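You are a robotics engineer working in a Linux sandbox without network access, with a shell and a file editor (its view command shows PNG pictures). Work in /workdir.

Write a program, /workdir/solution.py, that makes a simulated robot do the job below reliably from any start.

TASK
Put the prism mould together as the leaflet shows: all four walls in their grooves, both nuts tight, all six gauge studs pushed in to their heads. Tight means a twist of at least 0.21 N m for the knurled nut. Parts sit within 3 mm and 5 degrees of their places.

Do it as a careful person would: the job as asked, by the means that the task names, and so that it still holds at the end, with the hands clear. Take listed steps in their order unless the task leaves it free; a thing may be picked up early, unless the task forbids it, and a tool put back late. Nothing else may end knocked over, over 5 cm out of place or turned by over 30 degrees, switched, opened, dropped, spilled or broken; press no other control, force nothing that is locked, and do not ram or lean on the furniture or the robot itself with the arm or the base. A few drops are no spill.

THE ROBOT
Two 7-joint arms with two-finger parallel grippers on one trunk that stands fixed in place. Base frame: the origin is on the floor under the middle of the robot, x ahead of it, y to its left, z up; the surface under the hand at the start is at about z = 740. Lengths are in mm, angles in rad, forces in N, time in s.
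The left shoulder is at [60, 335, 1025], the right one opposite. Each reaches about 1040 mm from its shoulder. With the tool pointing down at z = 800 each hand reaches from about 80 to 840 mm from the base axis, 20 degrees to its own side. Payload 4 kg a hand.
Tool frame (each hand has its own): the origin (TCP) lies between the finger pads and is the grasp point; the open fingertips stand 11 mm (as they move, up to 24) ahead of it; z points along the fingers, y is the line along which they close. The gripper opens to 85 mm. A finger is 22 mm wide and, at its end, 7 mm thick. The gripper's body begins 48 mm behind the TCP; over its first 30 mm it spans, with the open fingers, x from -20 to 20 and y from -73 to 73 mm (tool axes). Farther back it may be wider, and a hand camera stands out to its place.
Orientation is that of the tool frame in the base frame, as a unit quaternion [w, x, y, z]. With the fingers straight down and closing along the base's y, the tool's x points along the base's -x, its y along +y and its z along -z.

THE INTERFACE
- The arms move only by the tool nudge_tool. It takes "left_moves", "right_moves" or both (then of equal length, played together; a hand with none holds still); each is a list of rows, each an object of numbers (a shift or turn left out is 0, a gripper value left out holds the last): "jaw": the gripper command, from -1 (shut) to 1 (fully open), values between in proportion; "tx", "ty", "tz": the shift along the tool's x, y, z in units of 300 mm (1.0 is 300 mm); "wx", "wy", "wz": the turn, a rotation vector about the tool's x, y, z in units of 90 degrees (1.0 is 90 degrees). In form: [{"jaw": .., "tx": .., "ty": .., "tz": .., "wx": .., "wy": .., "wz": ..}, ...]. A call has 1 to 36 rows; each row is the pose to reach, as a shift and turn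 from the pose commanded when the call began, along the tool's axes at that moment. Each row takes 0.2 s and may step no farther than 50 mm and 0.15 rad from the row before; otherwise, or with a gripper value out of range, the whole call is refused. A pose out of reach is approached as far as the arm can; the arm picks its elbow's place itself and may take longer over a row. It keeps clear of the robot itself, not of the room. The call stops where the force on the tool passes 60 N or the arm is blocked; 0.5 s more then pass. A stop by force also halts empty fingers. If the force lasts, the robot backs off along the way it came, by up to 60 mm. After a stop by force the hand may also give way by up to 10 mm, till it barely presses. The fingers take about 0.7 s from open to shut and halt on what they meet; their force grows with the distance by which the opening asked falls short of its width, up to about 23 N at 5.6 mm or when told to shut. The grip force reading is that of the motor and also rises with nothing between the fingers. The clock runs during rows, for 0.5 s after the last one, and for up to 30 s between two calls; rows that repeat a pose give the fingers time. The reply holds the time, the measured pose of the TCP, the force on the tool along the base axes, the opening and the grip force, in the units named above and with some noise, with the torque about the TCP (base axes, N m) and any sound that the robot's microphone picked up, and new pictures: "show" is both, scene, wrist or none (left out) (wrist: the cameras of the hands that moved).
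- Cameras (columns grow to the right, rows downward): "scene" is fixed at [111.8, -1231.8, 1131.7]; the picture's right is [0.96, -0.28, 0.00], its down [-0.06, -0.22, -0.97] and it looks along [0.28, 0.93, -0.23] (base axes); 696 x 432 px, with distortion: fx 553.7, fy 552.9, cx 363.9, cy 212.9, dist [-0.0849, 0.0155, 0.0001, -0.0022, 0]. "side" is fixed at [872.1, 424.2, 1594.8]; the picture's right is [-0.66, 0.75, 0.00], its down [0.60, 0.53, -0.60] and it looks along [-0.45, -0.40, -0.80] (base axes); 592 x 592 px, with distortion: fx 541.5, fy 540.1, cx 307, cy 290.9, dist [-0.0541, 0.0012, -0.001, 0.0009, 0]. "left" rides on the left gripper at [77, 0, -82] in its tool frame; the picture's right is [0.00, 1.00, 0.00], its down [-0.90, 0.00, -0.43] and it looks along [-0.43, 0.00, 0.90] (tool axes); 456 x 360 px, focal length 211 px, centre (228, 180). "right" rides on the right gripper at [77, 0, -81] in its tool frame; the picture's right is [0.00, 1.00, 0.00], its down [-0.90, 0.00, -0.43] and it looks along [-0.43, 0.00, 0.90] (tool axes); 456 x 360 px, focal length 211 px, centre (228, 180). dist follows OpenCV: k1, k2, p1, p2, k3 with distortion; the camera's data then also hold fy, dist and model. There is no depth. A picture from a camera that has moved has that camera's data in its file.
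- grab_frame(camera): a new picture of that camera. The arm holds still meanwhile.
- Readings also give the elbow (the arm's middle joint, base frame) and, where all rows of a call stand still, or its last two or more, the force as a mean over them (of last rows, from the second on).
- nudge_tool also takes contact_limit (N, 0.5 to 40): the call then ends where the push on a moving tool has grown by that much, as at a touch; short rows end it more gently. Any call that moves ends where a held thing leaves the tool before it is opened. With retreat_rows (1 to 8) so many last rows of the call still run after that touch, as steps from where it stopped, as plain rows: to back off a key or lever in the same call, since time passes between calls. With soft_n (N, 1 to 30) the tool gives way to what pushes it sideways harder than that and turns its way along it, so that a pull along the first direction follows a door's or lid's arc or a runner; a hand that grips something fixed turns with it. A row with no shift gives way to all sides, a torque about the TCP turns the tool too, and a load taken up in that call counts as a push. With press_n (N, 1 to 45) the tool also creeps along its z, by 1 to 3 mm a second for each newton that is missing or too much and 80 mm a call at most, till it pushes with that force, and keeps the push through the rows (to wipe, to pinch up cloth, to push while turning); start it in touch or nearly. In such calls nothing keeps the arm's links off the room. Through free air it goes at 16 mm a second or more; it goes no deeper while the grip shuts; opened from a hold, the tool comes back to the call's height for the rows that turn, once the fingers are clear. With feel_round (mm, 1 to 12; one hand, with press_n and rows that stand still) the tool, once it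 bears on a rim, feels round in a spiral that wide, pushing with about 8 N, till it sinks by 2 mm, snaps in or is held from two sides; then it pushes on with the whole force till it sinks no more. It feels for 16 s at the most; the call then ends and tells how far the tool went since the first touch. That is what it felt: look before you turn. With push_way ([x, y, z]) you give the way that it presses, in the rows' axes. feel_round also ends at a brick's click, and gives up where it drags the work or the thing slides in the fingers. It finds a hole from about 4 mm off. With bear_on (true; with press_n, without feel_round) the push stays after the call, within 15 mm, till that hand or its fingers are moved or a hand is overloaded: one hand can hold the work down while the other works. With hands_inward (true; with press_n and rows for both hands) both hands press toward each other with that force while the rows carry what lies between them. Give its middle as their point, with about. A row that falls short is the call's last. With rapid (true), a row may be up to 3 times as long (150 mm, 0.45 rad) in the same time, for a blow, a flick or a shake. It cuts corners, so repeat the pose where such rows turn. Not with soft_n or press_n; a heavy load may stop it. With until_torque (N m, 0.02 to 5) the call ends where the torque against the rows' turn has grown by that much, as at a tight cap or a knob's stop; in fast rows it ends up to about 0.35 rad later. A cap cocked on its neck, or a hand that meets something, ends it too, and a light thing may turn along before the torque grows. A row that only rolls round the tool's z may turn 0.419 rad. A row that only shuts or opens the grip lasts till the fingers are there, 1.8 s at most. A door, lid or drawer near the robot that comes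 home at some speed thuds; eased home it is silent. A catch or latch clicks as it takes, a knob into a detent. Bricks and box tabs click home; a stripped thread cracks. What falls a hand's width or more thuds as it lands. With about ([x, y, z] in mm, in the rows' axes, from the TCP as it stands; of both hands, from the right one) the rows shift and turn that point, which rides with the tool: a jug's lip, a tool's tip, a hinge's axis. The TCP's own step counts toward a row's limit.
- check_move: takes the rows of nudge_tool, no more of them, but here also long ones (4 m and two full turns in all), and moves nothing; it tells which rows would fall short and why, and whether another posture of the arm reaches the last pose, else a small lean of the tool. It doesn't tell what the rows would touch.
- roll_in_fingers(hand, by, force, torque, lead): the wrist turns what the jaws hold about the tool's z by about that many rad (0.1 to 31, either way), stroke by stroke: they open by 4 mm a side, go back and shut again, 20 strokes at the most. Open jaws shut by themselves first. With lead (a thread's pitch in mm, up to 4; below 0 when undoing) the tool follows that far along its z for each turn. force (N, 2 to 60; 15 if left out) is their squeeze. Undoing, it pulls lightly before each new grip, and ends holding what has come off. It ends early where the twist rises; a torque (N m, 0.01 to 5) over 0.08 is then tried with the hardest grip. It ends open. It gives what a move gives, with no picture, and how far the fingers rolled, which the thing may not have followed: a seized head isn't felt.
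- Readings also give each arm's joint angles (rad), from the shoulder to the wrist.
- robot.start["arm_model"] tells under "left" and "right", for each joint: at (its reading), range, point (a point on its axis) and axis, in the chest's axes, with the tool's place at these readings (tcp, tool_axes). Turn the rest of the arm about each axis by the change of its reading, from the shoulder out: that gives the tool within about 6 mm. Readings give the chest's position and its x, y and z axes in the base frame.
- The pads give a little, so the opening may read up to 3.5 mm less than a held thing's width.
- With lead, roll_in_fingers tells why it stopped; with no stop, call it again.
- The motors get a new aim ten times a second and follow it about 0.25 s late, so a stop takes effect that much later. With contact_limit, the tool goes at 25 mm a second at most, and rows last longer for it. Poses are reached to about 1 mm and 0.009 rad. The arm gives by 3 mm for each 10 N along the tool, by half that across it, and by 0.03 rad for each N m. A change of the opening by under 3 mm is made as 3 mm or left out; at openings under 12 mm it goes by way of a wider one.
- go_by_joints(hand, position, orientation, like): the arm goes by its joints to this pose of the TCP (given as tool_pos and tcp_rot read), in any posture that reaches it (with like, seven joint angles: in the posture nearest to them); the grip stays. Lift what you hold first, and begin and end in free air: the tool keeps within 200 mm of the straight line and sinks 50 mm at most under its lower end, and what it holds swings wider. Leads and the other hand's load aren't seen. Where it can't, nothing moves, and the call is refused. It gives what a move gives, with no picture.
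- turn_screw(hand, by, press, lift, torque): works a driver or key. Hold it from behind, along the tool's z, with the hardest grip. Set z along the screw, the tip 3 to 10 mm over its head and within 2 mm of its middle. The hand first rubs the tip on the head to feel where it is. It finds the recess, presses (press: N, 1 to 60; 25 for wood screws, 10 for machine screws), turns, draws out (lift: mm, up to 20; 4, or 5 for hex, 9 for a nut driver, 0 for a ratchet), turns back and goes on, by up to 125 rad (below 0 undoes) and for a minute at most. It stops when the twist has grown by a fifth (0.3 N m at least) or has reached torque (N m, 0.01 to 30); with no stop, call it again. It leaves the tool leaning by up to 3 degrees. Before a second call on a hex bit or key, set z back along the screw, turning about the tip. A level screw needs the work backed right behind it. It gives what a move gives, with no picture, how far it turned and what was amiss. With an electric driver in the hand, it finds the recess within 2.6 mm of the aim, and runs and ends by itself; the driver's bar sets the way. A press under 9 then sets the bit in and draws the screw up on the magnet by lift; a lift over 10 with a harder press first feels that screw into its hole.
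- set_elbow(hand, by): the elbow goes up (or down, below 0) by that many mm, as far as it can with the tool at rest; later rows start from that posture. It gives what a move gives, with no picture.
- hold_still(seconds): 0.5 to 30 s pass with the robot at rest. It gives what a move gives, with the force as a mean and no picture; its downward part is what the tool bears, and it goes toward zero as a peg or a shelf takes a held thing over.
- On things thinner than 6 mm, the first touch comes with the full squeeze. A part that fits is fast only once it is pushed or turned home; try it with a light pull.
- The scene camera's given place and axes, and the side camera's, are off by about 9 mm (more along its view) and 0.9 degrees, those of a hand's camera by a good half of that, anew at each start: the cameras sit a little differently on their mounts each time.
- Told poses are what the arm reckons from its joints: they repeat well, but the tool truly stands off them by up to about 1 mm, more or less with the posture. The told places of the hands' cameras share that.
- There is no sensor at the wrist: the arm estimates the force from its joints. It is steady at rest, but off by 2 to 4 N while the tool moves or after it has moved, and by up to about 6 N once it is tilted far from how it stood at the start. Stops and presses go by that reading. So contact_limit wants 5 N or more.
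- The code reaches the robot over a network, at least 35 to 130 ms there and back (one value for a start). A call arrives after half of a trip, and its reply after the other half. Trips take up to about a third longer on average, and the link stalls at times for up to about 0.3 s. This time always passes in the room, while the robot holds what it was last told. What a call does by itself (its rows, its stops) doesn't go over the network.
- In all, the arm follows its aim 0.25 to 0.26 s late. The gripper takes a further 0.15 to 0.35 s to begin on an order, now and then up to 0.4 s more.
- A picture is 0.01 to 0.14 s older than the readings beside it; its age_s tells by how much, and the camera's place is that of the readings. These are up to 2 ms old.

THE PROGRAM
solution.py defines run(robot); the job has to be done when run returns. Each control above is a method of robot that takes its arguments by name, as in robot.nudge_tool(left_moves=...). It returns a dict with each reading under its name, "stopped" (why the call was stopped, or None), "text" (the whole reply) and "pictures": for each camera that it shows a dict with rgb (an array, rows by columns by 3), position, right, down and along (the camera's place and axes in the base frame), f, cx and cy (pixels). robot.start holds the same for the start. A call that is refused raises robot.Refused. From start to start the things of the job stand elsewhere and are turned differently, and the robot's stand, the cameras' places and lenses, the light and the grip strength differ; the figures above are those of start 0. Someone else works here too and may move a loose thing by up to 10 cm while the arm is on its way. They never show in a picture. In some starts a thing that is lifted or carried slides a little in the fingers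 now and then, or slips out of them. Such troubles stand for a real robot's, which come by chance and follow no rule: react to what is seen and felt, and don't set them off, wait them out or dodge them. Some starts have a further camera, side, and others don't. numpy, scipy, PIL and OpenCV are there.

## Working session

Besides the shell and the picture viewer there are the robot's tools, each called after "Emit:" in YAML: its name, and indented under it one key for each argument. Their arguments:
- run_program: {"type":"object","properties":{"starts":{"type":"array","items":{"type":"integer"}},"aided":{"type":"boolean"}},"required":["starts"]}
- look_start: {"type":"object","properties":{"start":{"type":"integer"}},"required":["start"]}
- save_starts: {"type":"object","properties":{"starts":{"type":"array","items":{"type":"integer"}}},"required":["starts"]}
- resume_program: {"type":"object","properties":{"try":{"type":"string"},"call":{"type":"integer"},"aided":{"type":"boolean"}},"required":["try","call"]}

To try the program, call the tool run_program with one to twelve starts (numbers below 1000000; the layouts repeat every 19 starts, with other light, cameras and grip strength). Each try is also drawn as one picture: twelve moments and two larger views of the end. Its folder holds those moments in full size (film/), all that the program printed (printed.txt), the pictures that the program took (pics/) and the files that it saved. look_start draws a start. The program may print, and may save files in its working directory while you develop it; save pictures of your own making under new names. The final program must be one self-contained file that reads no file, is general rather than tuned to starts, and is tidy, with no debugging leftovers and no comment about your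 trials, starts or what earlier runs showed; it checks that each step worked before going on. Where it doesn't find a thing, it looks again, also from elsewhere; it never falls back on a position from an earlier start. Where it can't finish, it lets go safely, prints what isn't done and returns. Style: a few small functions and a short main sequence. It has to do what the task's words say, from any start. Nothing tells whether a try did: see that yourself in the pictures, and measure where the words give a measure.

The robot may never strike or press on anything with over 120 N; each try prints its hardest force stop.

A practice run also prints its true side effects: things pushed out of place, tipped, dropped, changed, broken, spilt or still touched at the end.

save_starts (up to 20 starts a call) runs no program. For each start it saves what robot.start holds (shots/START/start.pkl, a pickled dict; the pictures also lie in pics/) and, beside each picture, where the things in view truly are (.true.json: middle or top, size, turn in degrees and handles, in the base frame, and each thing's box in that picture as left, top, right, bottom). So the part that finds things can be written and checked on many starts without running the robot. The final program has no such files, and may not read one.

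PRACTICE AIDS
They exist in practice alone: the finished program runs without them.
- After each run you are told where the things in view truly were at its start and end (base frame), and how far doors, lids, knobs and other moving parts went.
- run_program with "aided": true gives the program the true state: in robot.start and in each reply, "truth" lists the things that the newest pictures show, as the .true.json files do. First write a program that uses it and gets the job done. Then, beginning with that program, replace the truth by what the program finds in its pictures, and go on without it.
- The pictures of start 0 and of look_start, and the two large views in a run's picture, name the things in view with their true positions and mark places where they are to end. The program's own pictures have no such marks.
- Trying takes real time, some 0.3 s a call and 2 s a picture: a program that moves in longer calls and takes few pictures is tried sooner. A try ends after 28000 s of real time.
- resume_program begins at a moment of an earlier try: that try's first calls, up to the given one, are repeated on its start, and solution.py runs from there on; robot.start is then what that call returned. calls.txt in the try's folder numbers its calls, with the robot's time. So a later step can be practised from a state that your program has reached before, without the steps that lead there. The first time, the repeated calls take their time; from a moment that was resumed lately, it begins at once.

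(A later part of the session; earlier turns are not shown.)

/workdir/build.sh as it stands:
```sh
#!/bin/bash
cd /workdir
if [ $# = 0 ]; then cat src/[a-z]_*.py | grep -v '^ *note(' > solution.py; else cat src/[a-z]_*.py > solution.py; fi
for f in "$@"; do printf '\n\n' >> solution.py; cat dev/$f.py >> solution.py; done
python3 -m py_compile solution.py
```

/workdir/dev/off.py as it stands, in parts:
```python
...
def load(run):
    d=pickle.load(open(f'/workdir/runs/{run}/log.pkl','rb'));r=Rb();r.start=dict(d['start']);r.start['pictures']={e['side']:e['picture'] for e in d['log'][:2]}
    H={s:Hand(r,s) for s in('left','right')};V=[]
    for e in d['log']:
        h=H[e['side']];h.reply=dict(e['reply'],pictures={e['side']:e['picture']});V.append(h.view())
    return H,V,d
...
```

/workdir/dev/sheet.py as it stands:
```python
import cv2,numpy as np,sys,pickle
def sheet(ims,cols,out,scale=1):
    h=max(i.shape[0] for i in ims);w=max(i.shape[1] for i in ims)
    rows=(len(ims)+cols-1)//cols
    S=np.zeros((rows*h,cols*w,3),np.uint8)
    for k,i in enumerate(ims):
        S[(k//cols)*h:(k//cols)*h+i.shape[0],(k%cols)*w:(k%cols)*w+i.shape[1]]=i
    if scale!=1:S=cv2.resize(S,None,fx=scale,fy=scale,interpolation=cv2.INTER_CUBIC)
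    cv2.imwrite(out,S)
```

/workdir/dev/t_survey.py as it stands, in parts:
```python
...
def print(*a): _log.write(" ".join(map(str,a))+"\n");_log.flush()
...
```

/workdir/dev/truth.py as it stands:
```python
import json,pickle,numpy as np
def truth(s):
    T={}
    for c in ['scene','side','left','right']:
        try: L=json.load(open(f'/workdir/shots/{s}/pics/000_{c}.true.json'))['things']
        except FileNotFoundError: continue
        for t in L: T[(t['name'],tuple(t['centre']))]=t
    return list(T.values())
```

View /workdir/runs/022_start200/film.png

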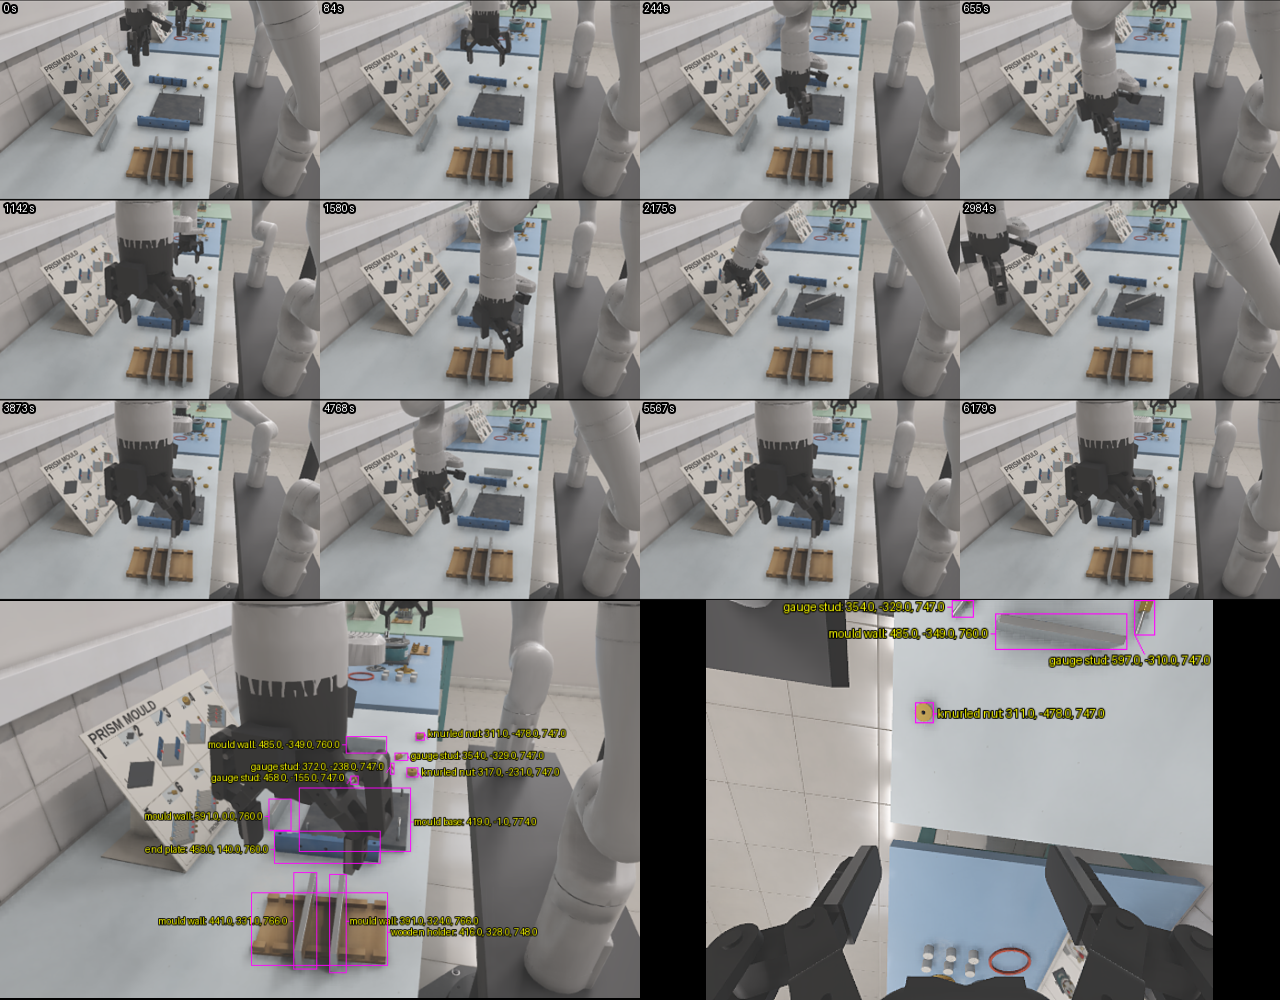

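```bash
cd /workdir; cat dev/t_all.py dev/log.py; cat src/c_vision.py src/c_w_find.py
```

```text
_run=run
_look_round=look_round
class Enough(BaseException): pass
def look_round(bench,swing):
    _state['rounds']=_state.get('rounds',0)+1
    if _state['rounds']>8 or _state['t']>2700: raise Enough()
    _look_round(bench,swing)
def run(robot):
    import os;print('cwd',os.getcwd())
    try: _run(robot)
    except BaseException: print(traceback.format_exc())
import pickle,traceback
np.set_printoptions(precision=2,suppress=True,linewidth=200)
_log=open("dbg.txt","w")
_state=dict(n=0,t=0,calls=0)
def note(*a): _log.write("%4d %6.1f "%(_state['calls'],_state['t'])+" ".join(("%.2f"%x if isinstance(x,float) else str(x)) for x in a)+"\n");_log.flush()
_views=open('views.pkl','wb')
_view=Hand.view
def _logged_view(self):
    pickle.dump(dict(side=self.side,mount=self.mount,cal=self.calibrated,held=self.held and self.held.shape.name,grip=self.grip,
      things=[(t.shape.name,t.pose,t.placed) for t in _state['bench'].things] if 'bench' in _state else [],
      reply={k:v for k,v in self.reply.items() if k not in('pictures','arm_model','truth')},picture=self.reply['pictures'][self.side]),_views);_views.flush()
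    print('  view',_state['n'],self.side);_state['n']+=1
    return _view(self)
Hand.view=_logged_view
_binit=Bench.__init__
class _Spy:
    def __init__(s,robot): s._r=robot;s.start=robot.start;s.Refused=robot.Refused
    def __getattr__(s,name):
        f=getattr(s._r,name)
        def g(**k):
            r=f(**k);_state['calls']+=1;_state['t']=r.get('time',0)
            extra=[l for l in r['text'].split('\n') if l and not l.startswith(('left_','right_','chest','time','Pictures','truth','left joints','right joints'))]
            if r.get('stopped') or name!='nudge_tool' or any(x in k for x in('contact_limit','press_n','soft_n')) or any('ound' in l for l in extra):
                side=k.get('hand') or ('left' if 'left_moves' in k else 'right')
                print('  >',name,{a:b for a,b in k.items() if 'moves' not in a},np.array(r[side+'_tool_pos']),'F',np.array(r[side+'_ft_force']),'M',np.array(r[side+'_moment']),r[side+'_grip_width'],' / '.join(extra)[:110])
            return r
        return g
def _init(self,robot):
    pickle.dump({k:v for k,v in robot.start.items() if k not in('pictures','truth')},open('start.pkl','wb'))
    _binit(self,_Spy(robot));_state['bench']=self
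Bench.__init__=_init
def dump_bench(bench,name):
    pickle.dump(dict(calls=_state['calls'],things=[(t.shape.name,t.pose,t.placed) for t in bench.things],hands={h.side:(h.mount,h.first_view.table_colours) for h in bench.hands}),open(name,'wb'))
print=note
def fmt(P):
    v=twist_of(P);return '['+' '.join('%.2f'%a for a in v[:3])+' | '+' '.join('%.2f'%a for a in v[3:]/DEG)+']'
# ---------------------------------------------------------------- seeing

CAMERA_MOUNT = shift(76.8, 0, -81.5) @ turn("y", -25.47) @ turn("z", 90)
ORIENTATIONS, RIVAL_EDGES = 12, 3


class View:
    """One picture of a hand's camera."""

    def __init__(self, hand, picture):
        self.hand, self.focal = hand, picture["f"]
        self.centre = np.array([picture["cx"], picture["cy"]]) - 0.5
        axes = Rotation.from_matrix(np.c_[picture["right"], picture["down"], picture["along"]])
        self.told = frame(axes.as_matrix(), picture["position"]) @ inv(CAMERA_MOUNT)
        self.rgb = np.asarray(picture["rgb"], np.float32)
        self.free = self.beside_hand(hand.opening)

    @property
    def tool(self):
        return shift(*self.hand.bias) @ self.told @ inv(self.hand.tool_offset)

    @property
    def camera(self):
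        return shift(*self.hand.bias) @ self.told @ self.hand.mount

    def pixels(self, seen):
        """Pixels of points given in the camera's frame."""
        return seen[..., :2] / np.maximum(seen[..., 2:], 5) * self.focal + self.centre

    def project(self, points):
        return self.pixels(apply(inv(self.camera), points))

    def ground(self, pixels, height):
        """Where the pixels' rays meet a level plane; far away if they do not."""
        flat = (np.asarray(pixels, float) - self.centre) / self.focal
        rays = np.c_[flat, np.ones(len(flat))] @ self.camera[:3, :3].T
        return self.camera[:3, 3] + rays * (height - self.camera[2, 3]) / np.minimum(rays[:, 2:], -0.02)

    def index(self, pixels):
        """Row and column of pixels; those outside the picture fall on its border, which is not free."""
        whole = np.clip(np.rint(pixels), 0, np.array(self.rgb.shape[1::-1]) - 1).astype(int)
        return whole[..., 1], whole[..., 0]

    def beside_hand(self, opening):
        covered = np.zeros(self.rgb.shape[:2], np.uint8)
        for piece in hand_pieces(opening + 1)[:-4]:
            corners = self.pixels(apply(inv(self.camera) @ self.tool, piece.reshape(-1, 3)))
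            cv2.fillConvexPoly(covered, cv2.convexHull(np.rint(corners).astype(np.int32)), 1)
        covered[[0, -1]] = covered[:, [0, -1]] = 1
        return cv2.dilate(covered, np.ones((7, 7) if self.hand.calibrated else (17, 17))) == 0

    def silhouette(self, thing, margin):
        """The pixels that a thing, grown by the margin, takes up."""
        covered = np.zeros(self.free.shape, np.uint8)
        for box in thing.shape.boxes:
            corners = self.project(apply(thing.pose, list(itertools.product(*(box + [[-margin], [margin]]).T))))
            cv2.fillConvexPoly(covered, cv2.convexHull(np.rint(corners).astype(np.int32)), 1)
        return cv2.dilate(covered, np.ones((5, 5))) > 0

    def unhidden(self, seen, things):
        """Which points in the camera's frame none of the things hide."""
        clear, camera = np.ones(seen.shape[:-1], bool), self.camera
        for thing in things:
            clear &= ~thing.hides(apply(camera, seen).reshape(-1, 3), camera[:3, 3], -0.5).reshape(clear.shape)
        return clear

    @cached_property
    def table_colours(self):
        grid = np.mgrid[380:740:10, -600:600:10, TABLE:TABLE + 1].reshape(3, -1).T
        where = self.index(self.project(grid))
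        colours = self.rgb[where][self.free[where]]
        return 1 + (colours if len(colours) > 100 else self.rgb[self.free])

    @cached_property
    def balanced(self):
        """The picture scaled so that the table top is 1 in each colour."""
        first = self.hand.first_view.table_colours
        tint = np.median(first / first.mean(1, keepdims=True), 0)
        return (self.rgb + 1) / np.float32(tint * np.percentile(self.table_colours.mean(1), 75))

    @cached_property
    def channels(self):
        """Lightness and stretched colour differences, which tell steel from a shadow."""
        return self.balanced @ np.float32([(100, 500, -100), (100, 0, 200), (100, -500, -100)])

    @cached_property
    def colours(self):
        rgb = cv2.GaussianBlur(self.balanced, (0, 0), 0.8)
        (red, green, blue), light = np.log(rgb).transpose(2, 0, 1), rgb.mean(2)
        warmth, yellow = red - blue, 3 * green - 2 * red - blue > -0.05
        return {"blue": warmth < -0.2, "brass": (warmth > 0.3) & yellow, "steel": (warmth > 0.018) & (warmth < 0.27),
                "dark": (abs(warmth - 0.05) < 0.2) & (light < 0.68), "paper": (warmth > 0.03) & (light > 0.6),
                "table": (abs(warmth) < 0.05) & (light > 0.65)}

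    @cached_property
    def edges(self):
        """For each direction of an edge's normal, how clearly such an edge runs near each pixel."""
        smooth = cv2.GaussianBlur(self.channels, (0, 0), 0.9)
        dy, dx = np.gradient(smooth, axis=(0, 1))
        xx, xy, yy = dot(dx, dx), dot(dx, dy), dot(dy, dy)
        angles = np.arange(ORIENTATIONS) * np.pi / ORIENTATIONS
        slopes = [np.sqrt(abs(c * c * xx + 2 * c * s * xy + s * s * yy))
                  for c, s in zip(np.cos(angles).tolist(), np.sin(angles).tolist())]
        maps = []
        for k, slope in enumerate(slopes):
            ridge = slope - np.maximum(1.3 * slopes[k - ORIENTATIONS // 2], cv2.GaussianBlur(slope, (0, 0), 2.5))
            maps.append(cv2.dilate(np.clip(ridge / 4 * 255, 0, 255).astype(np.uint8), np.ones((2, 2))))
        return np.array(maps)

    @cached_property
    def segments(self):
        images = self.channels[..., 0] * 0.7, cv2.GaussianBlur(self.channels[..., 1], (0, 0), 0.8) + 128
        found = [cv2.createLineSegmentDetector(quant=1.2).detect(np.uint8(image.clip(0, 255)))[0] for image in images]
        lines = np.vstack([np.zeros((0, 2, 2))] + [part.reshape(-1, 2, 2) for part in found if part is not None])
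        return lines[self.free[self.index(lines.mean(1))] & (norm(lines[:, 0] - lines[:, 1], axis=1) > 14)]

    def edge_at(self, seen, along):
        """How clearly an edge runs along a direction at points in the camera's frame, and whether they are in view."""
        tangent = along[..., :2] * seen[..., 2:] - seen[..., :2] * along[..., 2:]
        direction = np.rint(np.arctan2(tangent[..., 0], -tangent[..., 1]) / np.pi * ORIENTATIONS).astype(int)
        where = self.index(self.pixels(seen))
        return self.edges[(direction % ORIENTATIONS, *where)] / np.float32(255), self.free[where]

    def blobs(self, colour):
        """The middles of the patches of this colour that are about as large as a small part."""
        _, _, stats, centres = cv2.connectedComponentsWithStats(np.uint8(self.colours[colour] & self.free))
        places = self.ground(centres, TABLE + 8)
        area = stats[:, cv2.CC_STAT_AREA] * (norm(places - self.camera[:3, 3], axis=1) / self.focal) ** 2
        return centres[(area > 120) & (area < 2500) & on_table(places)]

    def find_edges(self, pixels, normals, reach):
        """How far along each normal the clearest few edges of the picture lie, and how strong they are."""
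        steps = np.arange(-reach - 2, reach + 2.1, 0.25)
        lines = pixels[:, None] + steps[:, None] * normals[:, None]
        along = normals[:, None, ::-1] * (-1, 1)
        profile = sum(cv2.remap(self.channels, (lines + k * along).astype(np.float32), None, cv2.INTER_CUBIC,
                                borderMode=cv2.BORDER_REPLICATE) for k in (-1, 0, 1))
        slope = norm(gaussian_filter1d(profile, 2.4, axis=1, order=1), axis=2) * 4 / 3
        before, peak, after = slope[:, :-2], slope[:, 1:-1], slope[:, 2:]
        strength = peak * (peak > before) * (peak >= after)
        offset = steps[1:-1] + 0.125 * (before - after) / np.minimum(before - 2 * peak + after, -1e-6)
        best = np.arange(len(pixels))[:, None], np.argsort(-strength, axis=1)[:, :RIVAL_EDGES]
        return offset[best].clip(-99, 99), strength[best]


def visible_edges(thing, view, others):
    """The thing's edge samples that the view shows: points, outward normals in the picture,
    weights, and whether they lie on the outline."""
    samples, eye = thing.shape.samples, view.camera[:3, 3]
    point, along, face1, face2 = (samples[:, k:k + 3] for k in (0, 3, 6, 9))
    ray = unit(apply(inv(thing.pose), eye) - point)
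    outline = (dot(ray, face1) > 0) != (dot(ray, face2) > 0)
    weight = np.where(outline, 1, 0.7 * samples[:, 12] * (dot(ray, face1) > 0))
    out = unit(np.cross(along, ray))
    out *= np.where(dot(out, face1 + face2) < 0, -1, 1)[:, None]
    point = point - out * (thing.shape.bevel * outline * np.maximum(dot(out, face1 + face2) - 1, 0))[:, None]
    points = apply(thing.pose, point)
    pixels = view.project(points)
    tangent = unit(view.project(apply(thing.pose, point + 0.1 * along)) - pixels)
    normals = tangent[:, ::-1] * (-1, 1)
    normals *= np.sign(dot(normals, view.project(apply(thing.pose, point + 0.1 * out)) - pixels))[:, None]
    keep = (weight > 0) & view.free[view.index(pixels)] & (abs(dot(along, ray)) < 0.97)
    keep[keep] = ~thing.hides(points[keep], eye, -0.25 - thing.shape.bevel)
    for other in others:
        if other is not thing:
            keep[keep] = ~other.hides(points[keep], eye, 0.0)
    points, pixels, normals, weight, outline = (a[keep] for a in (points, pixels, normals, weight, outline))
    gaps = pixels[:, None] - pixels
    across, sideways = abs(dot(gaps, normals[:, None])), norm(gaps, axis=2)
    crowded = ((across > 0.5) & (across < 3) & (sideways < 3 * across) & (abs(normals @ normals.T) > 0.95)).any(1)
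    return points, normals, weight * np.where(crowded, 0.3 * outline, 1), outline


def measure_edges(things, view, others, reach):
    """For the things' edge samples in a view: how far off the picture's edges lie, how clear they are,
    the samples' weights, points and normals, and whether they lie on the outline."""
    points, normals, weight, outline = map(np.concatenate, zip(
        *(visible_edges(thing, view, [*things, *others]) for thing in things)))
    offset = strength = np.zeros((0, RIVAL_EDGES))
    if len(points):
        offset, strength = view.find_edges(view.project(points), normals, reach)
    return offset, np.clip((strength - 3) / 9, 0, 1) * np.sqrt((strength + 1) / (strength[:, :1] + 1)), \
        weight, points, normals, outline


def edge_slopes(body, view, points, normals, outline):
    """How the edges move in the picture with the body's pose, the camera's mount and the glow round outlines."""
    to_camera, local = inv(view.camera) @ body, apply(inv(body), points)
    seen = apply(to_camera, local)
    slope = np.c_[normals, -dot(normals, seen[:, :2]) / seen[:, 2]] * view.focal / seen[:, 2:]
    turned = slope @ to_camera[:3, :3]
    return np.c_[turned, np.cross(local, turned), -slope, -np.cross(seen, slope), outline]


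def best_step(slopes, offset, clarity, weight, state, reach):
    """The step that brings most samples onto edges, tried from several beginnings, and the share found.
    Steps and state are in units of the expected spread."""
    unity = np.eye(len(state))
    scatter = np.linalg.cholesky(inv(unity + slopes.T @ slopes / (len(slopes) + 1) * (3 / reach) ** 2))
    steps = np.random.default_rng(0).normal(size=(int(6 * reach) if reach > 2 else 1, len(state))) @ scatter.T
    steps[0] = 0
    for width in np.geomspace(0.6 + 0.3 * reach, 0.4 + 0.08 * reach, 7):
        error = offset - (steps @ slopes.T)[..., None]
        nearness = 1 / (1 + (error / width) ** 2)
        merit = clarity * nearness
        trust = weight[:, None] * merit * nearness * (merit == merit.max(2, keepdims=True)) / 0.7 ** 2
        steps += np.linalg.solve((slopes.T * trust.sum(2)[:, None]) @ slopes + unity,
                                 (dot(trust, error) @ slopes - state - steps)[..., None])[..., 0]
    best = np.argmax(merit.max(2) @ weight - dot(state + steps, state + steps))
    found = (np.minimum(2 * clarity, 1) * (abs(error[best]) < 0.9)).max(1)
    return steps[best], found @ weight / (weight.sum() + 8)


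def fit(things, views, sigma, about=None, others=(), reaches=(4, 2, 1.3), mount_sigma=None):
    """Move the things, as one body, till their edges fall on those in the pictures.

    sigma says how far they may be off along and about the axes of the frame `about`. With
    mount_sigma the camera's mount is fitted too. Returns the share of the edges that were found.
    """
    hand = views[0].hand
    about = upright(things[0].pose) if about is None else about
    local, mount = [inv(about) @ thing.pose for thing in things], hand.mount
    prior = np.r_[sigma, np.zeros(6) if mount_sigma is None else mount_sigma, 0.25]
    state, body = np.zeros(13), about
    for reach in reaches:
        measured = [measure_edges(things, view, others, reach) for view in views]
        slopes = np.vstack([edge_slopes(body, view, *m[3:]) for view, m in zip(views, measured)]) * prior
        offset, clarity, weight = (np.concatenate([m[k] for m in measured]) for k in range(3))
        step, share = best_step(slopes, offset - slopes[:, 12:] * state[12], clarity, weight, state, reach)
        state += step
        body, hand.mount = about @ twist(state[:6] * prior[:6]), mount @ twist(state[6:12] * prior[6:12])
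        for thing, pose in zip(things, local):
            thing.pose = body @ pose
    return share


# ---------------------------------------------------------------- finding

REST_PLAY = spread((5, 4, 0.2), (0, 0, 6))
HEIGHTS = TABLE + np.arange(2, 100, 2.5)
CLEAR_SIGHT = 0.64


def on_table(points):
    return (points[..., 0] > 230) & (points[..., 0] < 1000) & (abs(points[..., 1]) < 750)


def likeness(shape, poses, views, count=130, others=()):
    """For each pose, how well the pictures show the shape's edges and colour there (0 to 1)."""
    samples = shape.samples[np.random.default_rng(0).permutation(len(shape.samples))[:count]].astype(np.float32)
    point, along, face1, face2 = (samples[:, k:k + 3] for k in (0, 3, 6, 9))
    sums = np.zeros((4, len(poses)))
    for view, first in itertools.product(views, range(0, len(poses), 1000)):
        relative = (inv(view.camera) @ poses[first:first + 1000]).astype(np.float32)
        rotation, origin = relative[:, :3, :3].transpose(0, 2, 1), relative[:, None, :3, 3]
        eye = -(rotation @ relative[:, :3, 3:])[..., 0]
        front1, front2 = eye @ face1.T > dot(point, face1), eye @ face2.T > dot(point, face2)
        seen, top = point @ rotation + origin, shape.top @ rotation + origin
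        edges, free = view.edge_at(seen, along @ rotation)
        weight = np.where(front1 != front2, 1, 0.5 * samples[:, 12] * front1) * free * view.unhidden(seen, others)
        inside = view.index(view.pixels(top))
        shown = view.free[inside] & view.unhidden(top, others)
        nearness = (300 / np.maximum(origin[:, 0, 2], 200)) ** 2
        sums[:, first:first + 1000] += nearness * np.array([
            dot(weight, edges), weight.sum(1), (view.colours[shape.colour][inside] & shown).sum(1), shown.sum(1)])
    return sums[0] / (sums[1] + 0.03 * count) * np.minimum(1, 1.5 * sums[2] / (sums[3] + 0.5))


def likeliest(shape, poses, views, count):
    poses = np.reshape(poses, (-1, 4, 4))
    return poses[np.argsort(-likeness(shape, poses, views, 60))[:count]]


def along_line(shape, a, b):
    """Frames on the line from a to b at which the middle of a long edge may lie."""
    length, line = norm(b - a), heading((a + b) / 2, b - a)
    if not (0.5 * shape.half[0] < length < 2.2 * shape.half[0] and on_table(a) and on_table(b)):
        return []
    play = max(shape.half[0] - length / 2, 0) + 3
    return [line @ shift(slide) for slide in np.linspace(-play, play, 2 + int(play / 2.5))]


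def resting_guesses(shape, rest, view):
    """Poses of a thing at rest: on each patch of brass, or with a long edge on a line of the picture."""
    if shape.colour == "brass":
        turned = np.array([turn("z", yaw) @ rest for yaw in range(0, 360, 360 if shape is NUT else 10)])
        return [pose for x, y, _ in view.ground(view.blobs("brass"), rest[2, 3]) for pose in shift(x, y) @ turned]
    poses, (low, high) = [], (shape.boxes[0, 0], np.maximum(shape.boxes[0, 1], shape.half * (1, 1, 0)))
    for _, y, z in apply(rest, [(0, y, z) for y in (low[1], high[1]) for z in (low[2], high[2])]):
        from_edge = np.array([turn("z", way) @ shift(0, -y, -z) @ rest for way in (0, 180)])
        for a, b in view.ground(view.segments.reshape(-1, 2), z).reshape(-1, 2, 3):
            poses += [pose for middle in along_line(shape, a, b) for pose in middle @ from_edge]
    return poses


def line_in_space(segment, view, views):
    """Of the lines that look like a segment of one view, the ends of the one that all views show best."""
    ends = np.stack([view.ground(segment, z) for z in HEIGHTS], 1).astype(np.float32)
    a, b = np.repeat(ends[0], len(HEIGHTS), 0)[:, None], np.tile(ends[1], (len(HEIGHTS), 1))[:, None]
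    points = a + np.linspace(0.05, 0.95, 8)[:, None] * (b - a)
    support = sum(dot(*other.edge_at(apply(inv(other.camera), points), (b - a) @ other.camera[:3, :3]))
                  for other in views)
    return a[support.argmax(), 0], b[support.argmax(), 0]


def fallen_bar_guesses(shape, view, views, others):
    """Poses of a bar at any slope and roll, with a long edge on a line that belongs to no known thing."""
    from_edge = np.array([turn("z", way) @ turn("x", roll) @ shift(0, y, -shape.half[2]) for way in (0, 180)
                          for roll in np.arange(0, 360, 7.5) for y in (-shape.half[1], shape.half[1])])
    poses = []
    for segment in view.segments[norm(view.segments[:, 0] - view.segments[:, 1], axis=1) > 22]:
        a, b = line_in_space(segment, view, views)
        middles = along_line(shape, a, b)
        if middles and all(other.distance(np.array([a, b])).max() > 3 for other in others):
            line = heading((a + b) / 2, b - a)
            rolls = inv(line) @ likeliest(shape, line @ from_edge, views, 6)
            poses += list(likeliest(shape, [middle @ rolls for middle in middles], views, 12))
    return poses


def fallen_brass_guesses(shape, view, views, others):
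    """Poses of a small part turned in any way, at the height where all views show a patch of brass."""
    turns = np.array([heading((0, 0, 0), (np.cos(yaw), np.sin(yaw), np.tan(slope))) @ turn("y", 90 * (shape is NUT))
                      for slope in np.arange(-90, 91, 15) * DEG
                      for yaw in np.arange(0, 360, 10 / max(np.cos(slope), 0.01)) * DEG])
    patches = [cv2.morphologyEx(np.uint8(other.colours["brass"]), cv2.MORPH_CLOSE, np.ones((11, 11))) for other in views]
    depths = [cv2.distanceTransform(patch, cv2.DIST_L2, 3) for patch in patches]
    poses = []
    for blob in view.blobs("brass"):
        points = np.vstack([view.ground([blob], z) for z in HEIGHTS])
        support = sum(np.sqrt(depth[other.index(other.project(points))]) for other, depth in zip(views, depths))
        points = points[np.argsort(-support)[:4]]
        if all(other.distance(points).max() > 1 for other in others):
            poses += list(likeliest(shape, [shift(*point) @ turns for point in points], views, 100))
    return poses


def askew_play(shape):
    return spread((3, 3, 3), (6, 3, 3) if shape in BARS else (15, 15, 15))


def best_fits(shape, poses, views, others, sigma, tries, reaches=(3, 2, 1.3)):
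    """Fit the likeliest of the poses that differ from each other; the clearest things come first."""
    poses = np.reshape(poses, (-1, 4, 4))
    scores, things = likeness(shape, poses, views), []
    while len(things) < tries and len(poses) and scores.max() > 0.2:
        thing = Thing(shape, poses[scores.argmax()])
        offsets = inv(thing.pose) @ poses
        facing = offsets[:, shape.facing, shape.facing]
        alike = (norm(offsets[:, :3, 3] / (3, 1, 1), axis=1) < 5) & ((abs(facing) if shape is WALL else facing) > 0.9)
        poses, scores = poses[~alike], scores[~alike]
        share = fit([thing], views, sigma, thing.pose if sigma[3] > DEG else None, others, reaches)
        thing.score = np.sqrt(share * likeness(shape, thing.pose[None], views, 600, others)[0])
        things.append(thing)
    found = []
    for thing in sorted(things, key=lambda thing: -thing.score):
        body = np.vstack([apply(thing.pose, shape.inside), thing.lowest + (0, 0, 3)])
        if body[:, 2].min() > TABLE and all(other.distance(body).min() > -0.5 for other in [*found, *others]):
            found.append(thing)
    return found


def find(shape, rests, views, count, others=(), least=CLEAR_SIGHT):
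    """Up to `count` things of this shape that lie in one of the given ways, the clearest first."""
    poses = [pose for view in views for pose in likeliest(
        shape, [guess for rest in rests for guess in resting_guesses(shape, rest, view)], [view], 400)]
    things = best_fits(shape, poses, views, others, REST_PLAY, 3 * count + 3) if count else []
    return [thing for thing in things if thing.score > least][:count]


def find_near(shape, poses, views, others, sigma):
    """The thing that the pictures show at or beside one of the poses, if there is one."""
    nearby = [shift(x, y) @ pose for pose in poses for x, y in itertools.product(range(-8, 9, 2), repeat=2)]
    return best_fits(shape, nearby, views, others, sigma, 4)[:1]


def find_fallen(shape, views, others):
    """Things of this shape that lie in any way at all, the clearest first."""
    guesses = fallen_bar_guesses if shape in BARS else fallen_brass_guesses
    poses = [pose for view in views for pose in guesses(shape, view, views, others)]
    return best_fits(shape, poses, views, others, askew_play(shape), 16, (5, 3, 2, 1.3))
```

```bash
cd /workdir; sed 's/>8 or/>3 or/' dev/t_all.py > dev/t_few.py; ./build.sh log t_few
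```

```text
(no output)
```

Emit:
run_program:
  starts: [200,209]

```text
start 200: the program ran to its end; ended at 1829 s after 729 calls; force stops 0; side effects: none; picture: runs/023_start200/film.png
truly, at the start (base frame, mm): mould base middle [419.0, -1.0, 774.0], turned -87.0 degrees; end plate middle [519.0, -220.0, 760.0], turned -92.0 degrees; end plate middle [456.0, 140.0, 760.0], turned 93.0 degrees; mould wall middle [342.0, 318.0, 766.0], turned -83.0 degrees; mould wall middle [391.0, 324.0, 766.0], turned -83.0 degrees; mould wall middle [441.0, 331.0, 766.0], turned -83.0 degrees; mould wall middle [638.0, 233.0, 760.0], turned -82.0 degrees; gauge stud middle [458.0, -155.0, 747.0], turned -110.0 degrees; gauge stud middle [372.0, -238.0, 747.0], turned -73.0 degrees; gauge stud middle [533.0, -166.0, 747.0], turned -111.0 degrees; gauge stud middle [486.0, -285.0, 747.0], turned -62.0 degrees; gauge stud middle [354.0, -329.0, 747.0], turned -127.0 degrees; gauge stud middle [597.0, -310.0, 747.0], turned -86.0 degrees; knurled nut middle [311.0, -478.0, 747.0], turned -109.0 degrees; knurled nut middle [317.0, -231.0, 747.0], turned -134.0 degrees; wooden holder middle [416.0, 328.0, 748.0], turned -83.0 degrees
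truly, at the end (base frame, mm): mould base middle [419.0, -1.0, 774.0], turned -87.0 degrees; end plate middle [423.0, -89.0, 774.0], turned -88.0 degrees; end plate middle [415.0, 86.0, 774.0], turned 92.0 degrees; mould wall middle [344.0, -5.0, 774.0], turned 93.0 degrees; mould wall middle [494.0, 2.0, 774.0], turned -88.0 degrees; mould wall middle [394.0, -3.0, 774.0], turned -88.0 degrees; mould wall middle [444.0, 0.0, 774.0], turned -88.0 degrees; gauge stud middle [473.0, -93.0, 774.0], turned 82.0 degrees; gauge stud middle [373.0, -97.0, 774.0], turned 66.0 degrees; gauge stud middle [366.0, 90.0, 774.0], turned -165.0 degrees; gauge stud middle [415.0, 92.0, 774.0], turned 132.0 degrees; gauge stud middle [465.0, 95.0, 774.0], turned 14.0 degrees; gauge stud middle [423.0, -95.0, 774.0], turned -10.0 degrees; knurled nut middle [515.0, -85.0, 801.0], turned 3.0 degrees; knurled nut middle [323.0, 82.0, 801.0], turned -7.0 degrees; wooden holder middle [416.0, 328.0, 748.0], turned -83.0 degrees

start 209: the program ran to its end; ended at 1684 s after 683 calls; force stops 0; side effects: none; picture: runs/023_start209/film.png
truly, at the start (base frame, mm): mould base middle [492.0, -17.0, 774.0], turned -88.0 degrees; end plate middle [552.0, -210.0, 760.0], turned 87.0 degrees; end plate middle [470.0, 179.0, 760.0], turned -90.0 degrees; mould wall middle [465.0, 327.0, 766.0], turned -92.0 degrees; mould wall middle [673.0, 160.0, 760.0], turned -119.0 degrees; mould wall middle [360.0, 302.0, 760.0], turned 78.0 degrees; mould wall middle [393.0, 131.0, 760.0], turned 178.0 degrees; gauge stud middle [365.0, -246.0, 747.0], turned -53.0 degrees; gauge stud middle [449.0, -301.0, 747.0], turned -105.0 degrees; gauge stud middle [529.0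, -279.0, 747.0], turned -72.0 degrees; gauge stud middle [380.0, -312.0, 747.0], turned -55.0 degrees; gauge stud middle [483.0, -385.0, 747.0], turned -87.0 degrees; gauge stud middle [648.0, -294.0, 747.0], turned -68.0 degrees; knurled nut middle [612.0, -398.0, 747.0], turned -148.0 degrees; knurled nut middle [396.0, -456.0, 747.0], turned -120.0 degrees; wooden holder middle [540.0, 325.0, 748.0], turned -92.0 degrees
truly, at the end (base frame, mm): mould base middle [492.0, -17.0, 774.0], turned -88.0 degrees; end plate middle [494.0, -105.0, 774.0], turned -88.0 degrees; end plate middle [490.0, 72.0, 774.0], turned 92.0 degrees; mould wall middle [567.0, -14.0, 774.0], turned -89.0 degrees; mould wall middle [517.0, -15.0, 774.0], turned 91.0 degrees; mould wall middle [468.0, -18.0, 774.0], turned -89.0 degrees; mould wall middle [417.0, -19.0, 774.0], turned 92.0 degrees; gauge stud middle [539.0, 79.0, 774.0], turned -54.0 degrees; gauge stud middle [494.0, -111.0, 774.0], turned 47.0 degrees; gauge stud middle [544.0, -109.0, 774.0], turned 104.0 degrees; gauge stud middle [440.0, 76.0, 774.0], turned 15.0 degrees; gauge stud middle [445.0, -112.0, 774.0], turned -12.0 degrees; gauge stud middle [490.0, 78.0, 774.0], turned 144.0 degrees; knurled nut middle [398.0, 69.0, 801.0], turned -65.0 degrees; knurled nut middle [587.0, -102.0, 801.0], turned 93.0 degrees; wooden holder middle [538.0, 325.0, 748.0], turned -91.0 degrees
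```

```bash
cd /workdir; for s in 200 209; do echo == $s; grep -E "calibrate|stock|fallen\?|Looking|Traceback|==" runs/023_start$s/dbg.txt | cut -c1-220 | head -40; done
```

```text
== 200
  28   49.9 calibrate right 0.99 [418.55  -1.47 753.97]
  54   98.5 calibrate left 0.94 [418.82   0.44 754.1 ]
  54   98.5 stock leaflet [768.  43. 873.] 0.79
  54   98.5 stock end plate [ 519. -220.  760.] 0.93 [455. 139. 760.] 0.92
  54   98.5 stock wall [390. 324. 766.] 0.85 [637. 233. 760.] 0.84 [341. 317. 766.] 0.83 [440. 330. 766.] 0.77
  54   98.5 stock nut [ 317. -231.  750.] 0.91 [ 311. -478.  750.] 0.86
  54   98.5 stock gauge stud [ 361. -319.  747.] 0.83 [ 454. -167.  747.] 0.81 [ 595. -297.  747.] 0.80 [ 528. -177.  747.] 0.80 [ 376. -249.  747.] 0.78 [ 480. -273.  747.] 0.77
  54   98.5 == end plate right [ 519.   -220.08  759.68] width 16 cost 1.17 lean [ 0. -0.  0.]
  68  159.0 Looking again: the end plate slipped out
  98  208.3 stock leaflet [768.  43. 873.] 0.79
  98  208.3 stock end plate [454. 139. 760.] 0.91
  98  208.3 stock wall [341. 317. 766.] 0.82 [389. 324. 760.] 0.78 [440. 330. 766.] 0.77 [637. 233. 760.] 0.77
  98  208.3 stock nut [ 317. -232.  750.] 0.85 [ 311. -478.  750.] 0.81
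  98  208.3 stock gauge stud [ 361. -320.  747.] 0.78 [ 376. -251.  747.] 0.77 [ 596. -298.  747.] 0.74 [ 454. -167.  747.] 0.72 [ 527. -178.  747.] 0.70 [ 479. -274.  747.] 0.65
 110  236.5 fallen? end plate 0.93 3 [431.04  40.91 773.7 ] [-0.   -0.02  1.  ] False
 110  236.5 == end plate right [431.04  40.91 773.7 ] width 16 cost 0.02 lean [ 0.7  -0.61  0.  ]
 133  294.7 == end plate right [454.36 139.22 759.98] width 16 cost 1.17 lean [ 0. -0.  0.]
 170  364.3 == end plate right [ 415. -385.  760.] width 16 cost 1.17 lean [-0.  0.  0.]
 206  432.0 == nut left [ 316.66 -231.83  749.71] width 28 cost 0.56 lean [0. 0. 0.]
 245  688.4 == nut right [ 311.02 -478.4   749.67] width 28 cost 12.79 lean [-6.05  3.52  0.  ]
 257  735.1 Looking again: the nut slipped out
 291  803.8 stock leaflet [768.  43. 873.] 0.79
 291  803.8 stock end plate
 291  803.8 stock wall [390. 324. 766.] 0.82 [637. 232. 760.] 0.82 [341. 318. 766.] 0.80 [439. 331. 766.] 0.78
 291  803.8 stock nut [ 294. -482.  750.] 0.82?
 291  803.8 stock gauge stud [ 595. -298.  747.] 0.78 [ 361. -319.  747.] 0.77 [ 479. -274.  747.] 0.76 [ 527. -178.  747.] 0.72 [ 454. -167.  747.] 0.68 [ 376. -250.  747.] 0.60
 306  843.3 fallen? nut 0.89 4 [ 293.97 -481.83  749.63] [-0.  0.  1.] True
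 306  843.3 == nut right [ 293.97 -481.83  749.7 ] width 28 cost 12.74 lean [ 6.74 -1.88  0.  ]
 324  905.0 == nut right [590.    0.  749.7] width 28 cost 0.56 lean [ 0. -0.  0.]
 363 1158.0 == wall left [390.28 323.64 766.06] width 10 cost 1.07 lean [0. 0. 0.]
 405 1245.2 == wall left [636.62 232.47 759.97] width 10 cost 0.81 lean [ 0. -0.  0.]
 445 1323.9 == wall left [439.37 331.   766.02] width 10 cost 0.81 lean [-0.  0.  0.]
 485 1403.9 == wall left [340.8  317.65 765.99] width 10 cost 1.07 lean [ 0. -0.  0.]
 525 1483.2 == gauge stud right [ 360.55 -319.42  746.99] width 15 cost 0.60 lean [-0. -0. -0.]
 562 1550.5 == gauge stud right [ 479.01 -274.14  746.97] width 15 cost 0.33 lean [0. 0. 0.]
 595 1603.3 == gauge stud right [ 527.27 -177.74  747.04] width 15 cost 0.60 lean [ 0. -0.  0.]
 628 1661.0 == gauge stud right [ 375.88 -249.75  747.  ] width 15 cost 0.60 lean [-0.  0.  0.]
 661 1715.5 == gauge stud right [ 594.92 -297.53  747.04] width 15 cost 0.33 lean [ 0. -0.  0.]
 694 1773.5 == gauge stud right [ 453.55 -167.43  747.  ] width 15 cost 0.60 lean [-0.  0.  0.]
== 209
  28   50.5 calibrate right 0.98 [492.67 -17.76 753.98]
  54   99.9 calibrate left 0.99 [492.5  -16.17 754.15]
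  54   99.9 stock leaflet [827.  66. 873.] 0.82
  54   99.9 stock end plate [ 553. -211.  760.] 0.89 [470. 178. 759.] 0.88
  54   99.9 stock wall [465. 325. 766.] 0.88 [394. 129. 759.] 0.87 [360. 300. 760.] 0.81 [673. 159. 760.] 0.80
  54   99.9 stock nut [ 613. -399.  749.] 0.91 [ 397. -457.  750.] 0.91
  54   99.9 stock gauge stud [ 374. -257.  747.] 0.81 [ 483. -374.  747.] 0.81 [ 446. -314.  747.] 0.81 [ 644. -283.  747.] 0.80 [ 374. -303.  747.] 0.79 [ 534. -292.  747.] 0.77
  54   99.9 == end plate right [470.19 178.16 759.25] width 16 cost 1.17 lean [ 0. -0.  0.]
  92  207.3 == end plate right [ 552.88 -210.86  759.68] width 16 cost 1.95 lean [ 0. -0.  0.]
 128  279.5 == nut right [ 613.06 -399.08  749.4 ] width 28 cost 0.56 lean [0. 0. 0.]
 166  540.7 == nut right [ 397.22 -457.23  749.63] width 28 cost 0.56 lean [-0. -0. -0.]
 178  565.5 Looking again: the nut slipped out
 208  617.0 stock leaflet [827.  66. 873.] 0.82
 208  617.0 stock end plate
 208  617.0 stock wall [464. 326. 766.] 0.89 [392. 129. 760.] 0.88 [674. 160. 760.] 0.80
 208  617.0 stock nut [ 411. -405.  750.] 0.76?
 208  617.0 stock gauge stud [ 373. -258.  747.] 0.80 [ 374. -304.  747.] 0.74 [ 483. -374.  747.] 0.72 [ 446. -314.  747.] 0.72 [ 534. -292.  747.] 0.71 [ 645. -283.  747.] 0.66
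 222  648.8 fallen? nut 0.82 4 [ 410.04 -405.11  744.98] [ 0. -0. -1.] True
 236  672.0 fallen? wall 0.91 4 [359.71 300.78 759.9 ] [0. 0. 1.] True
 236  672.0 == nut right [ 410.04 -405.11  744.98] width 28 cost 8.00 lean [ 0. -0.  0.]
 273  763.0 == nut right [ 415.  -175.   749.7] width 28 cost 0.56 lean [ 0. -0.  0.]
 312 1020.8 == wall left [464.39 325.69 766.  ] width 10 cost 1.07 lean [-0. -0. -0.]
 354 1102.1 == wall left [673.51 159.58 760.  ] width 10 cost 0.81 lean [-0. -0. -0.]
 394 1182.9 == wall left [359.71 300.78 760.  ] width 10 cost 0.81 lean [-0.  0.  0.]
 434 1263.5 == wall right [392.47 129.41 759.98] width 10 cost 3.23 lean [-0. -0. -0.]
 476 1346.7 == gauge stud right [ 373.36 -258.24  746.96] width 15 cost 0.61 lean [-0. -0. -0.]
 509 1402.9 == gauge stud right [ 644.8  -283.22  747.01] width 15 cost 0.33 lean [-0.  0.  0.]
 542 1455.8 == gauge stud right [ 373.52 -303.54  746.99] width 15 cost 0.60 lean [-0.  0.  0.]
 582 1521.1 == gauge stud right [ 483.47 -374.29  746.98] width 15 cost 0.60 lean [-0.  0.  0.]
 615 1577.6 == gauge stud right [ 446.11 -314.16  746.96] width 15 cost 0.33 lean [ 0. -0.  0.]
 648 1628.8 == gauge stud right [ 533.71 -291.84  746.96] width 15 cost 0.60 lean [-0. -0. -0.]
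```

```bash
cd /workdir; ls runs/022_start200/pics | head -50 | tr '\n' ' '; ls runs/022_start200/pics | wc -l; cat runs/022_start200/pics/$(ls runs/022_start200/pics | grep json | sed -n 8p); cat dev/off.py; cat dev/m.py
```

```text
000_left.json 000_left.png 000_right.json 000_right.png 000_scene.json 000_scene.png 000_side.json 000_side.png 009_right.json 009_right.png 012_right.json 012_right.png 016_right.json 016_right.png 020_right.json 020_right.png 024_right.json 024_right.png 028_right.json 028_right.png 032_right.json 032_right.png 035_right.json 035_right.png 042_left.json 042_left.png 046_left.json 046_left.png 049_left.json 049_left.png 053_left.json 053_left.png 057_left.json 057_left.png 061_left.json 061_left.png 065_left.json 065_left.png 068_left.json 068_left.png 076_right.json 076_right.png 080_right.json 080_right.png 083_right.json 083_right.png 086_right.json 086_right.png 090_right.json 090_right.png 1522
{"position": [429.5, -121.4, 1121.7], "right": [1.0, -0.0008, 0.0058], "down": [-0.0033, -0.9019, 0.4319], "along": [0.0049, -0.4319, -0.9019], "f": 211.2, "cx": 228.0, "cy": 180.0, "age_s": 0.044}import os;os.environ.setdefault("OMP_NUM_THREADS","1");os.environ.setdefault("OPENBLAS_NUM_THREADS","1")
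import sys,pickle,glob,time,numpy as np,cv2
sys.path[:0]=['/workdir/dev']
src=''.join(open(f).read() for f in sorted(glob.glob('/workdir/src/[a-z]_*.py')))
open('/workdir/dev/_lib.py','w').write(src)
from _lib import *
import builtins;builtins.note=lambda *a:None
import _lib
from sheet import sheet
from truth import truth
np.set_printoptions(precision=2,suppress=True,linewidth=200)
class Rb: pass
def load(run):
    d=pickle.load(open(f'/workdir/runs/{run}/log.pkl','rb'));r=Rb();r.start=dict(d['start']);r.start['pictures']={e['side']:e['picture'] for e in d['log'][:2]}
    H={s:Hand(r,s) for s in('left','right')};V=[]
    for e in d['log']:
        h=H[e['side']];h.reply=dict(e['reply'],pictures={e['side']:e['picture']});V.append(h.view())
    return H,V,d
def true_things(s):
    out=[]
    for t in truth(s%19):
        c=np.array(t['centre']);n=t['name'];P=shift(*c)
        if n=='mould base': out.append(Thing(BASE,shift(c[0],c[1],754)@turn('z',t['yaw']+90)))
        if n=='end plate': out.append(Thing(PLATE,P@turn('z',t['yaw']+90)))
        if n=='mould wall': out.append(Thing(WALL,P@turn('z',t['yaw'])))
        if n=='gauge stud': out.append(Thing(STUD,P@turn('z',t['yaw'])@shift(-12.5)))
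        if n=='knurled nut': out.append(Thing(NUT,shift(c[0],c[1],749.7)))
    return out
SURVEYS=[0,2,3,4,5,7,8,12,14,16]
def draw(view,things,k=2,others=(),mask=True):
    im=view.rgb[...,::-1].copy()
    if mask: im[~view.free]=im[~view.free]*.7+(0,40,0)
    im=cv2.resize(im.clip(0,255).astype(np.uint8),None,fx=k,fy=k,interpolation=cv2.INTER_CUBIC)
    for t in things:
        off,cl,w,P,n,o=measure_edges([t],view,others,1.3)
        for q,ww,l,c in zip(view.project(P),w,off,cl):
            if ww>0: cv2.circle(im,tuple(int(a) for a in ((q+.5)*k-.5)*16),8*k,(0,255,0) if ((abs(l)<.6)&(c>.2)).any() else (0,0,255),-1,cv2.LINE_AA,4)
    return im
def deg(v): return np.r_[v[:3],v[3:]/DEG]
def loadcal(s):
    M=pickle.load(open('/workdir/dev/mounts.pkl','rb'))
    H,V,d=load(f'004_start{s}')
    for k in H: H[k].mount=M[s,k];H[k].calibrated=True
    for v,e in zip(V,d['log']): v.free=v.beside_hand(e['reply'][e['side']+'_grip_width'])
    return H,V,true_things(s)
def match(t,T):
    c=[u for u in T if u.shape is t.shape];u=min(c,key=lambda u:norm(u.at-t.at))
    e=deg(twist_of(inv(u.pose)@t.pose))
    if t.shape in(WALL,BASE) and abs(e[5])>90: e=deg(twist_of(inv(u.pose)@t.pose@turn('z',180)))
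    if t.shape is NUT: e[5]=0
    return e
from rd import *
# python3 m.py cols scale RUN:idx[d][@x0,y0,x1,y1] ...
cols=int(sys.argv[1]);sc=float(sys.argv[2]);ims=[];RR={}
for a in sys.argv[3:]:
    run,a=a.split(':');R=RR.setdefault(run,None) or Run(run);RR[run]=R
    a,*crop=a.split('@');crop=[int(c) for c in crop[0].split(',')] if crop else [0,0,456,360]
    if a.endswith('d'):
        i=int(a[:-1]);T=R.things(min(i+1,len(R.E)-1));v=R.view(i)
        if R.E[i]['held']:
            j=min(i+1,len(R.E)-1);g=R.E[j]['grip'] if R.E[j]['held'] else R.E[i]['grip'];P=v.tool@inv(g)
            min([t for t in T if t.shape.name==R.E[i]['held'] and not t.placed],key=lambda t:norm(t.at-P[:3,3])).pose=P
        im=draw(v,[t for t in T if t.shape is not LEAFLET],4,T)[crop[1]*4:crop[3]*4,crop[0]*4:crop[2]*4]
        im=cv2.resize(im,None,fx=sc/4,fy=sc/4,interpolation=cv2.INTER_AREA)
    else: im=cv2.resize(R.E[int(a)]['picture']['rgb'][crop[1]:crop[3],crop[0]:crop[2],::-1].copy(),None,fx=sc,fy=sc,interpolation=cv2.INTER_CUBIC)
    cv2.putText(im,run[-7:]+':'+a,(5,15),0,.5,(0,0,255),1);ims.append(im)
sheet(ims,cols,'/workdir/view/a.png')
```

```bash
cd /workdir; head -13 runs/022_start200/calls.txt | tr '\n' ';'; echo; head -13 runs/023_start200/calls.txt | tr '\n' ';'; echo; head -20 runs/023_start200/dbg.txt | cut -c1-200; for i in 009 012 016 020; do cat runs/022_start200/pics/${i}_right.json | cut -c1-150; echo; done; ls runs/023_start200/pics | grep png | head -12 | tr '\n' ' '; python3 -c "
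import pickle;s=pickle.load(open('runs/023_start200/start.pkl','rb'))
for k,v in s.items():
    if k not in('arm_model','text'): print(k,v)"
```

```text
1 1.3 s nudge_tool;2 4.7 s nudge_tool;3 5.4 s nudge_tool;4 8.8 s nudge_tool;5 9.6 s nudge_tool;6 11.3 s nudge_tool;7 12.1 s nudge_tool;8 12.8 s nudge_tool;9 15.8 s nudge_tool;10 16.6 s nudge_tool;11 17.4 s nudge_tool;12 19.9 s nudge_tool;13 20.7 s nudge_tool;
1 1.3 s nudge_tool;2 4.7 s nudge_tool;3 5.4 s nudge_tool;4 8.8 s nudge_tool;5 9.6 s nudge_tool;6 11.4 s nudge_tool;7 12.1 s nudge_tool;8 12.9 s nudge_tool;9 15.9 s nudge_tool;10 16.6 s nudge_tool;11 17.4 s nudge_tool;12 20.0 s nudge_tool;13 20.8 s nudge_tool;
   0    0.0 cwd /workdir/runs/023_start200
   0    0.0   view 0 right
   0    0.0   view 1 left
   7   12.1   view 2 right
  10   16.6   view 3 right
  13   20.8   view 4 right
  16   25.7   view 5 right
  19   34.4   view 6 right
  22   39.7   view 7 right
  25   45.0   view 8 right
  28   49.9   view 9 right
  28   49.9 calibrate right 0.99 [418.55  -1.47 753.97]
  33   61.8   view 10 left
  36   66.3   view 11 left
  39   70.4   view 12 left
  42   75.3   view 13 left
  45   83.0   view 14 left
  48   88.3   view 15 left
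  51   93.6   view 16 left
  54   98.5   view 17 left
{"position": [459.6, -381.7, 1121.8], "right": [1.0, 0.0003, 0.0045], "down": [-0.0017, -0.9016, 0.4325], "along": [0.0042, -0.4325, -0.9016], "f": 21

{"position": [617.3, -381.1, 1109.2], "right": [0.6368, 0.7651, 0.0956], "down": [0.6036, -0.5718, 0.5556], "along": [0.4797, -0.2961, -0.826], "f": 2

{"position": [612.3, -133.9, 1109.9], "right": [0.3315, 0.9377, 0.1045], "down": [0.7698, -0.3328, 0.5446], "along": [0.5454, -0.1001, -0.8322], "f": 

{"position": [429.5, -121.4, 1121.7], "right": [1.0, -0.0008, 0.0058], "down": [-0.0033, -0.9019, 0.4319], "along": [0.0049, -0.4319, -0.9019], "f": 2

000_left.png 000_right.png 000_scene.png 000_side.png 009_right.png 012_right.png 016_right.png 020_right.png 024_right.png 028_right.png 032_right.png 035_right.png stopped None
time 0.0
left_tool_pos [509.2, 189.8, 1043.4]
left_tcp_rot [0.0, 0.0, 1.0, 0.0]
left_ft_force [0.0, 0.0, 0.0]
left_moment [0.0, 0.0, 0.0]
left_grip_width 85.1
left_gripper_force 0.0
left_joint angles [-0.171, 0.506, -0.785, 1.349, 0.354, 1.429, 2.539]
left_elbow [256.1, 371.0, 1395.0]
right_tool_pos [440.4, -132.4, 1051.6]
right_tcp_rot [0.0, 0.0, 1.0, 0.0]
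right_ft_force [0.0, 0.0, 0.0]
right_moment [0.0, 0.0, 0.0]
right_grip_width 85.1
right_gripper_force 0.0
right_joint angles [-0.012, 0.375, -0.712, 1.473, 0.246, 1.384, 2.431]
right_elbow [210.0, -338.8, 1418.1]
chest position [-0.0, 0.2, 1024.8]
chest axes [[1.0, -0.0002, 0.0], [0.0002, 1.0, 0.0], [0.0, 0.0, 1.0]]
```

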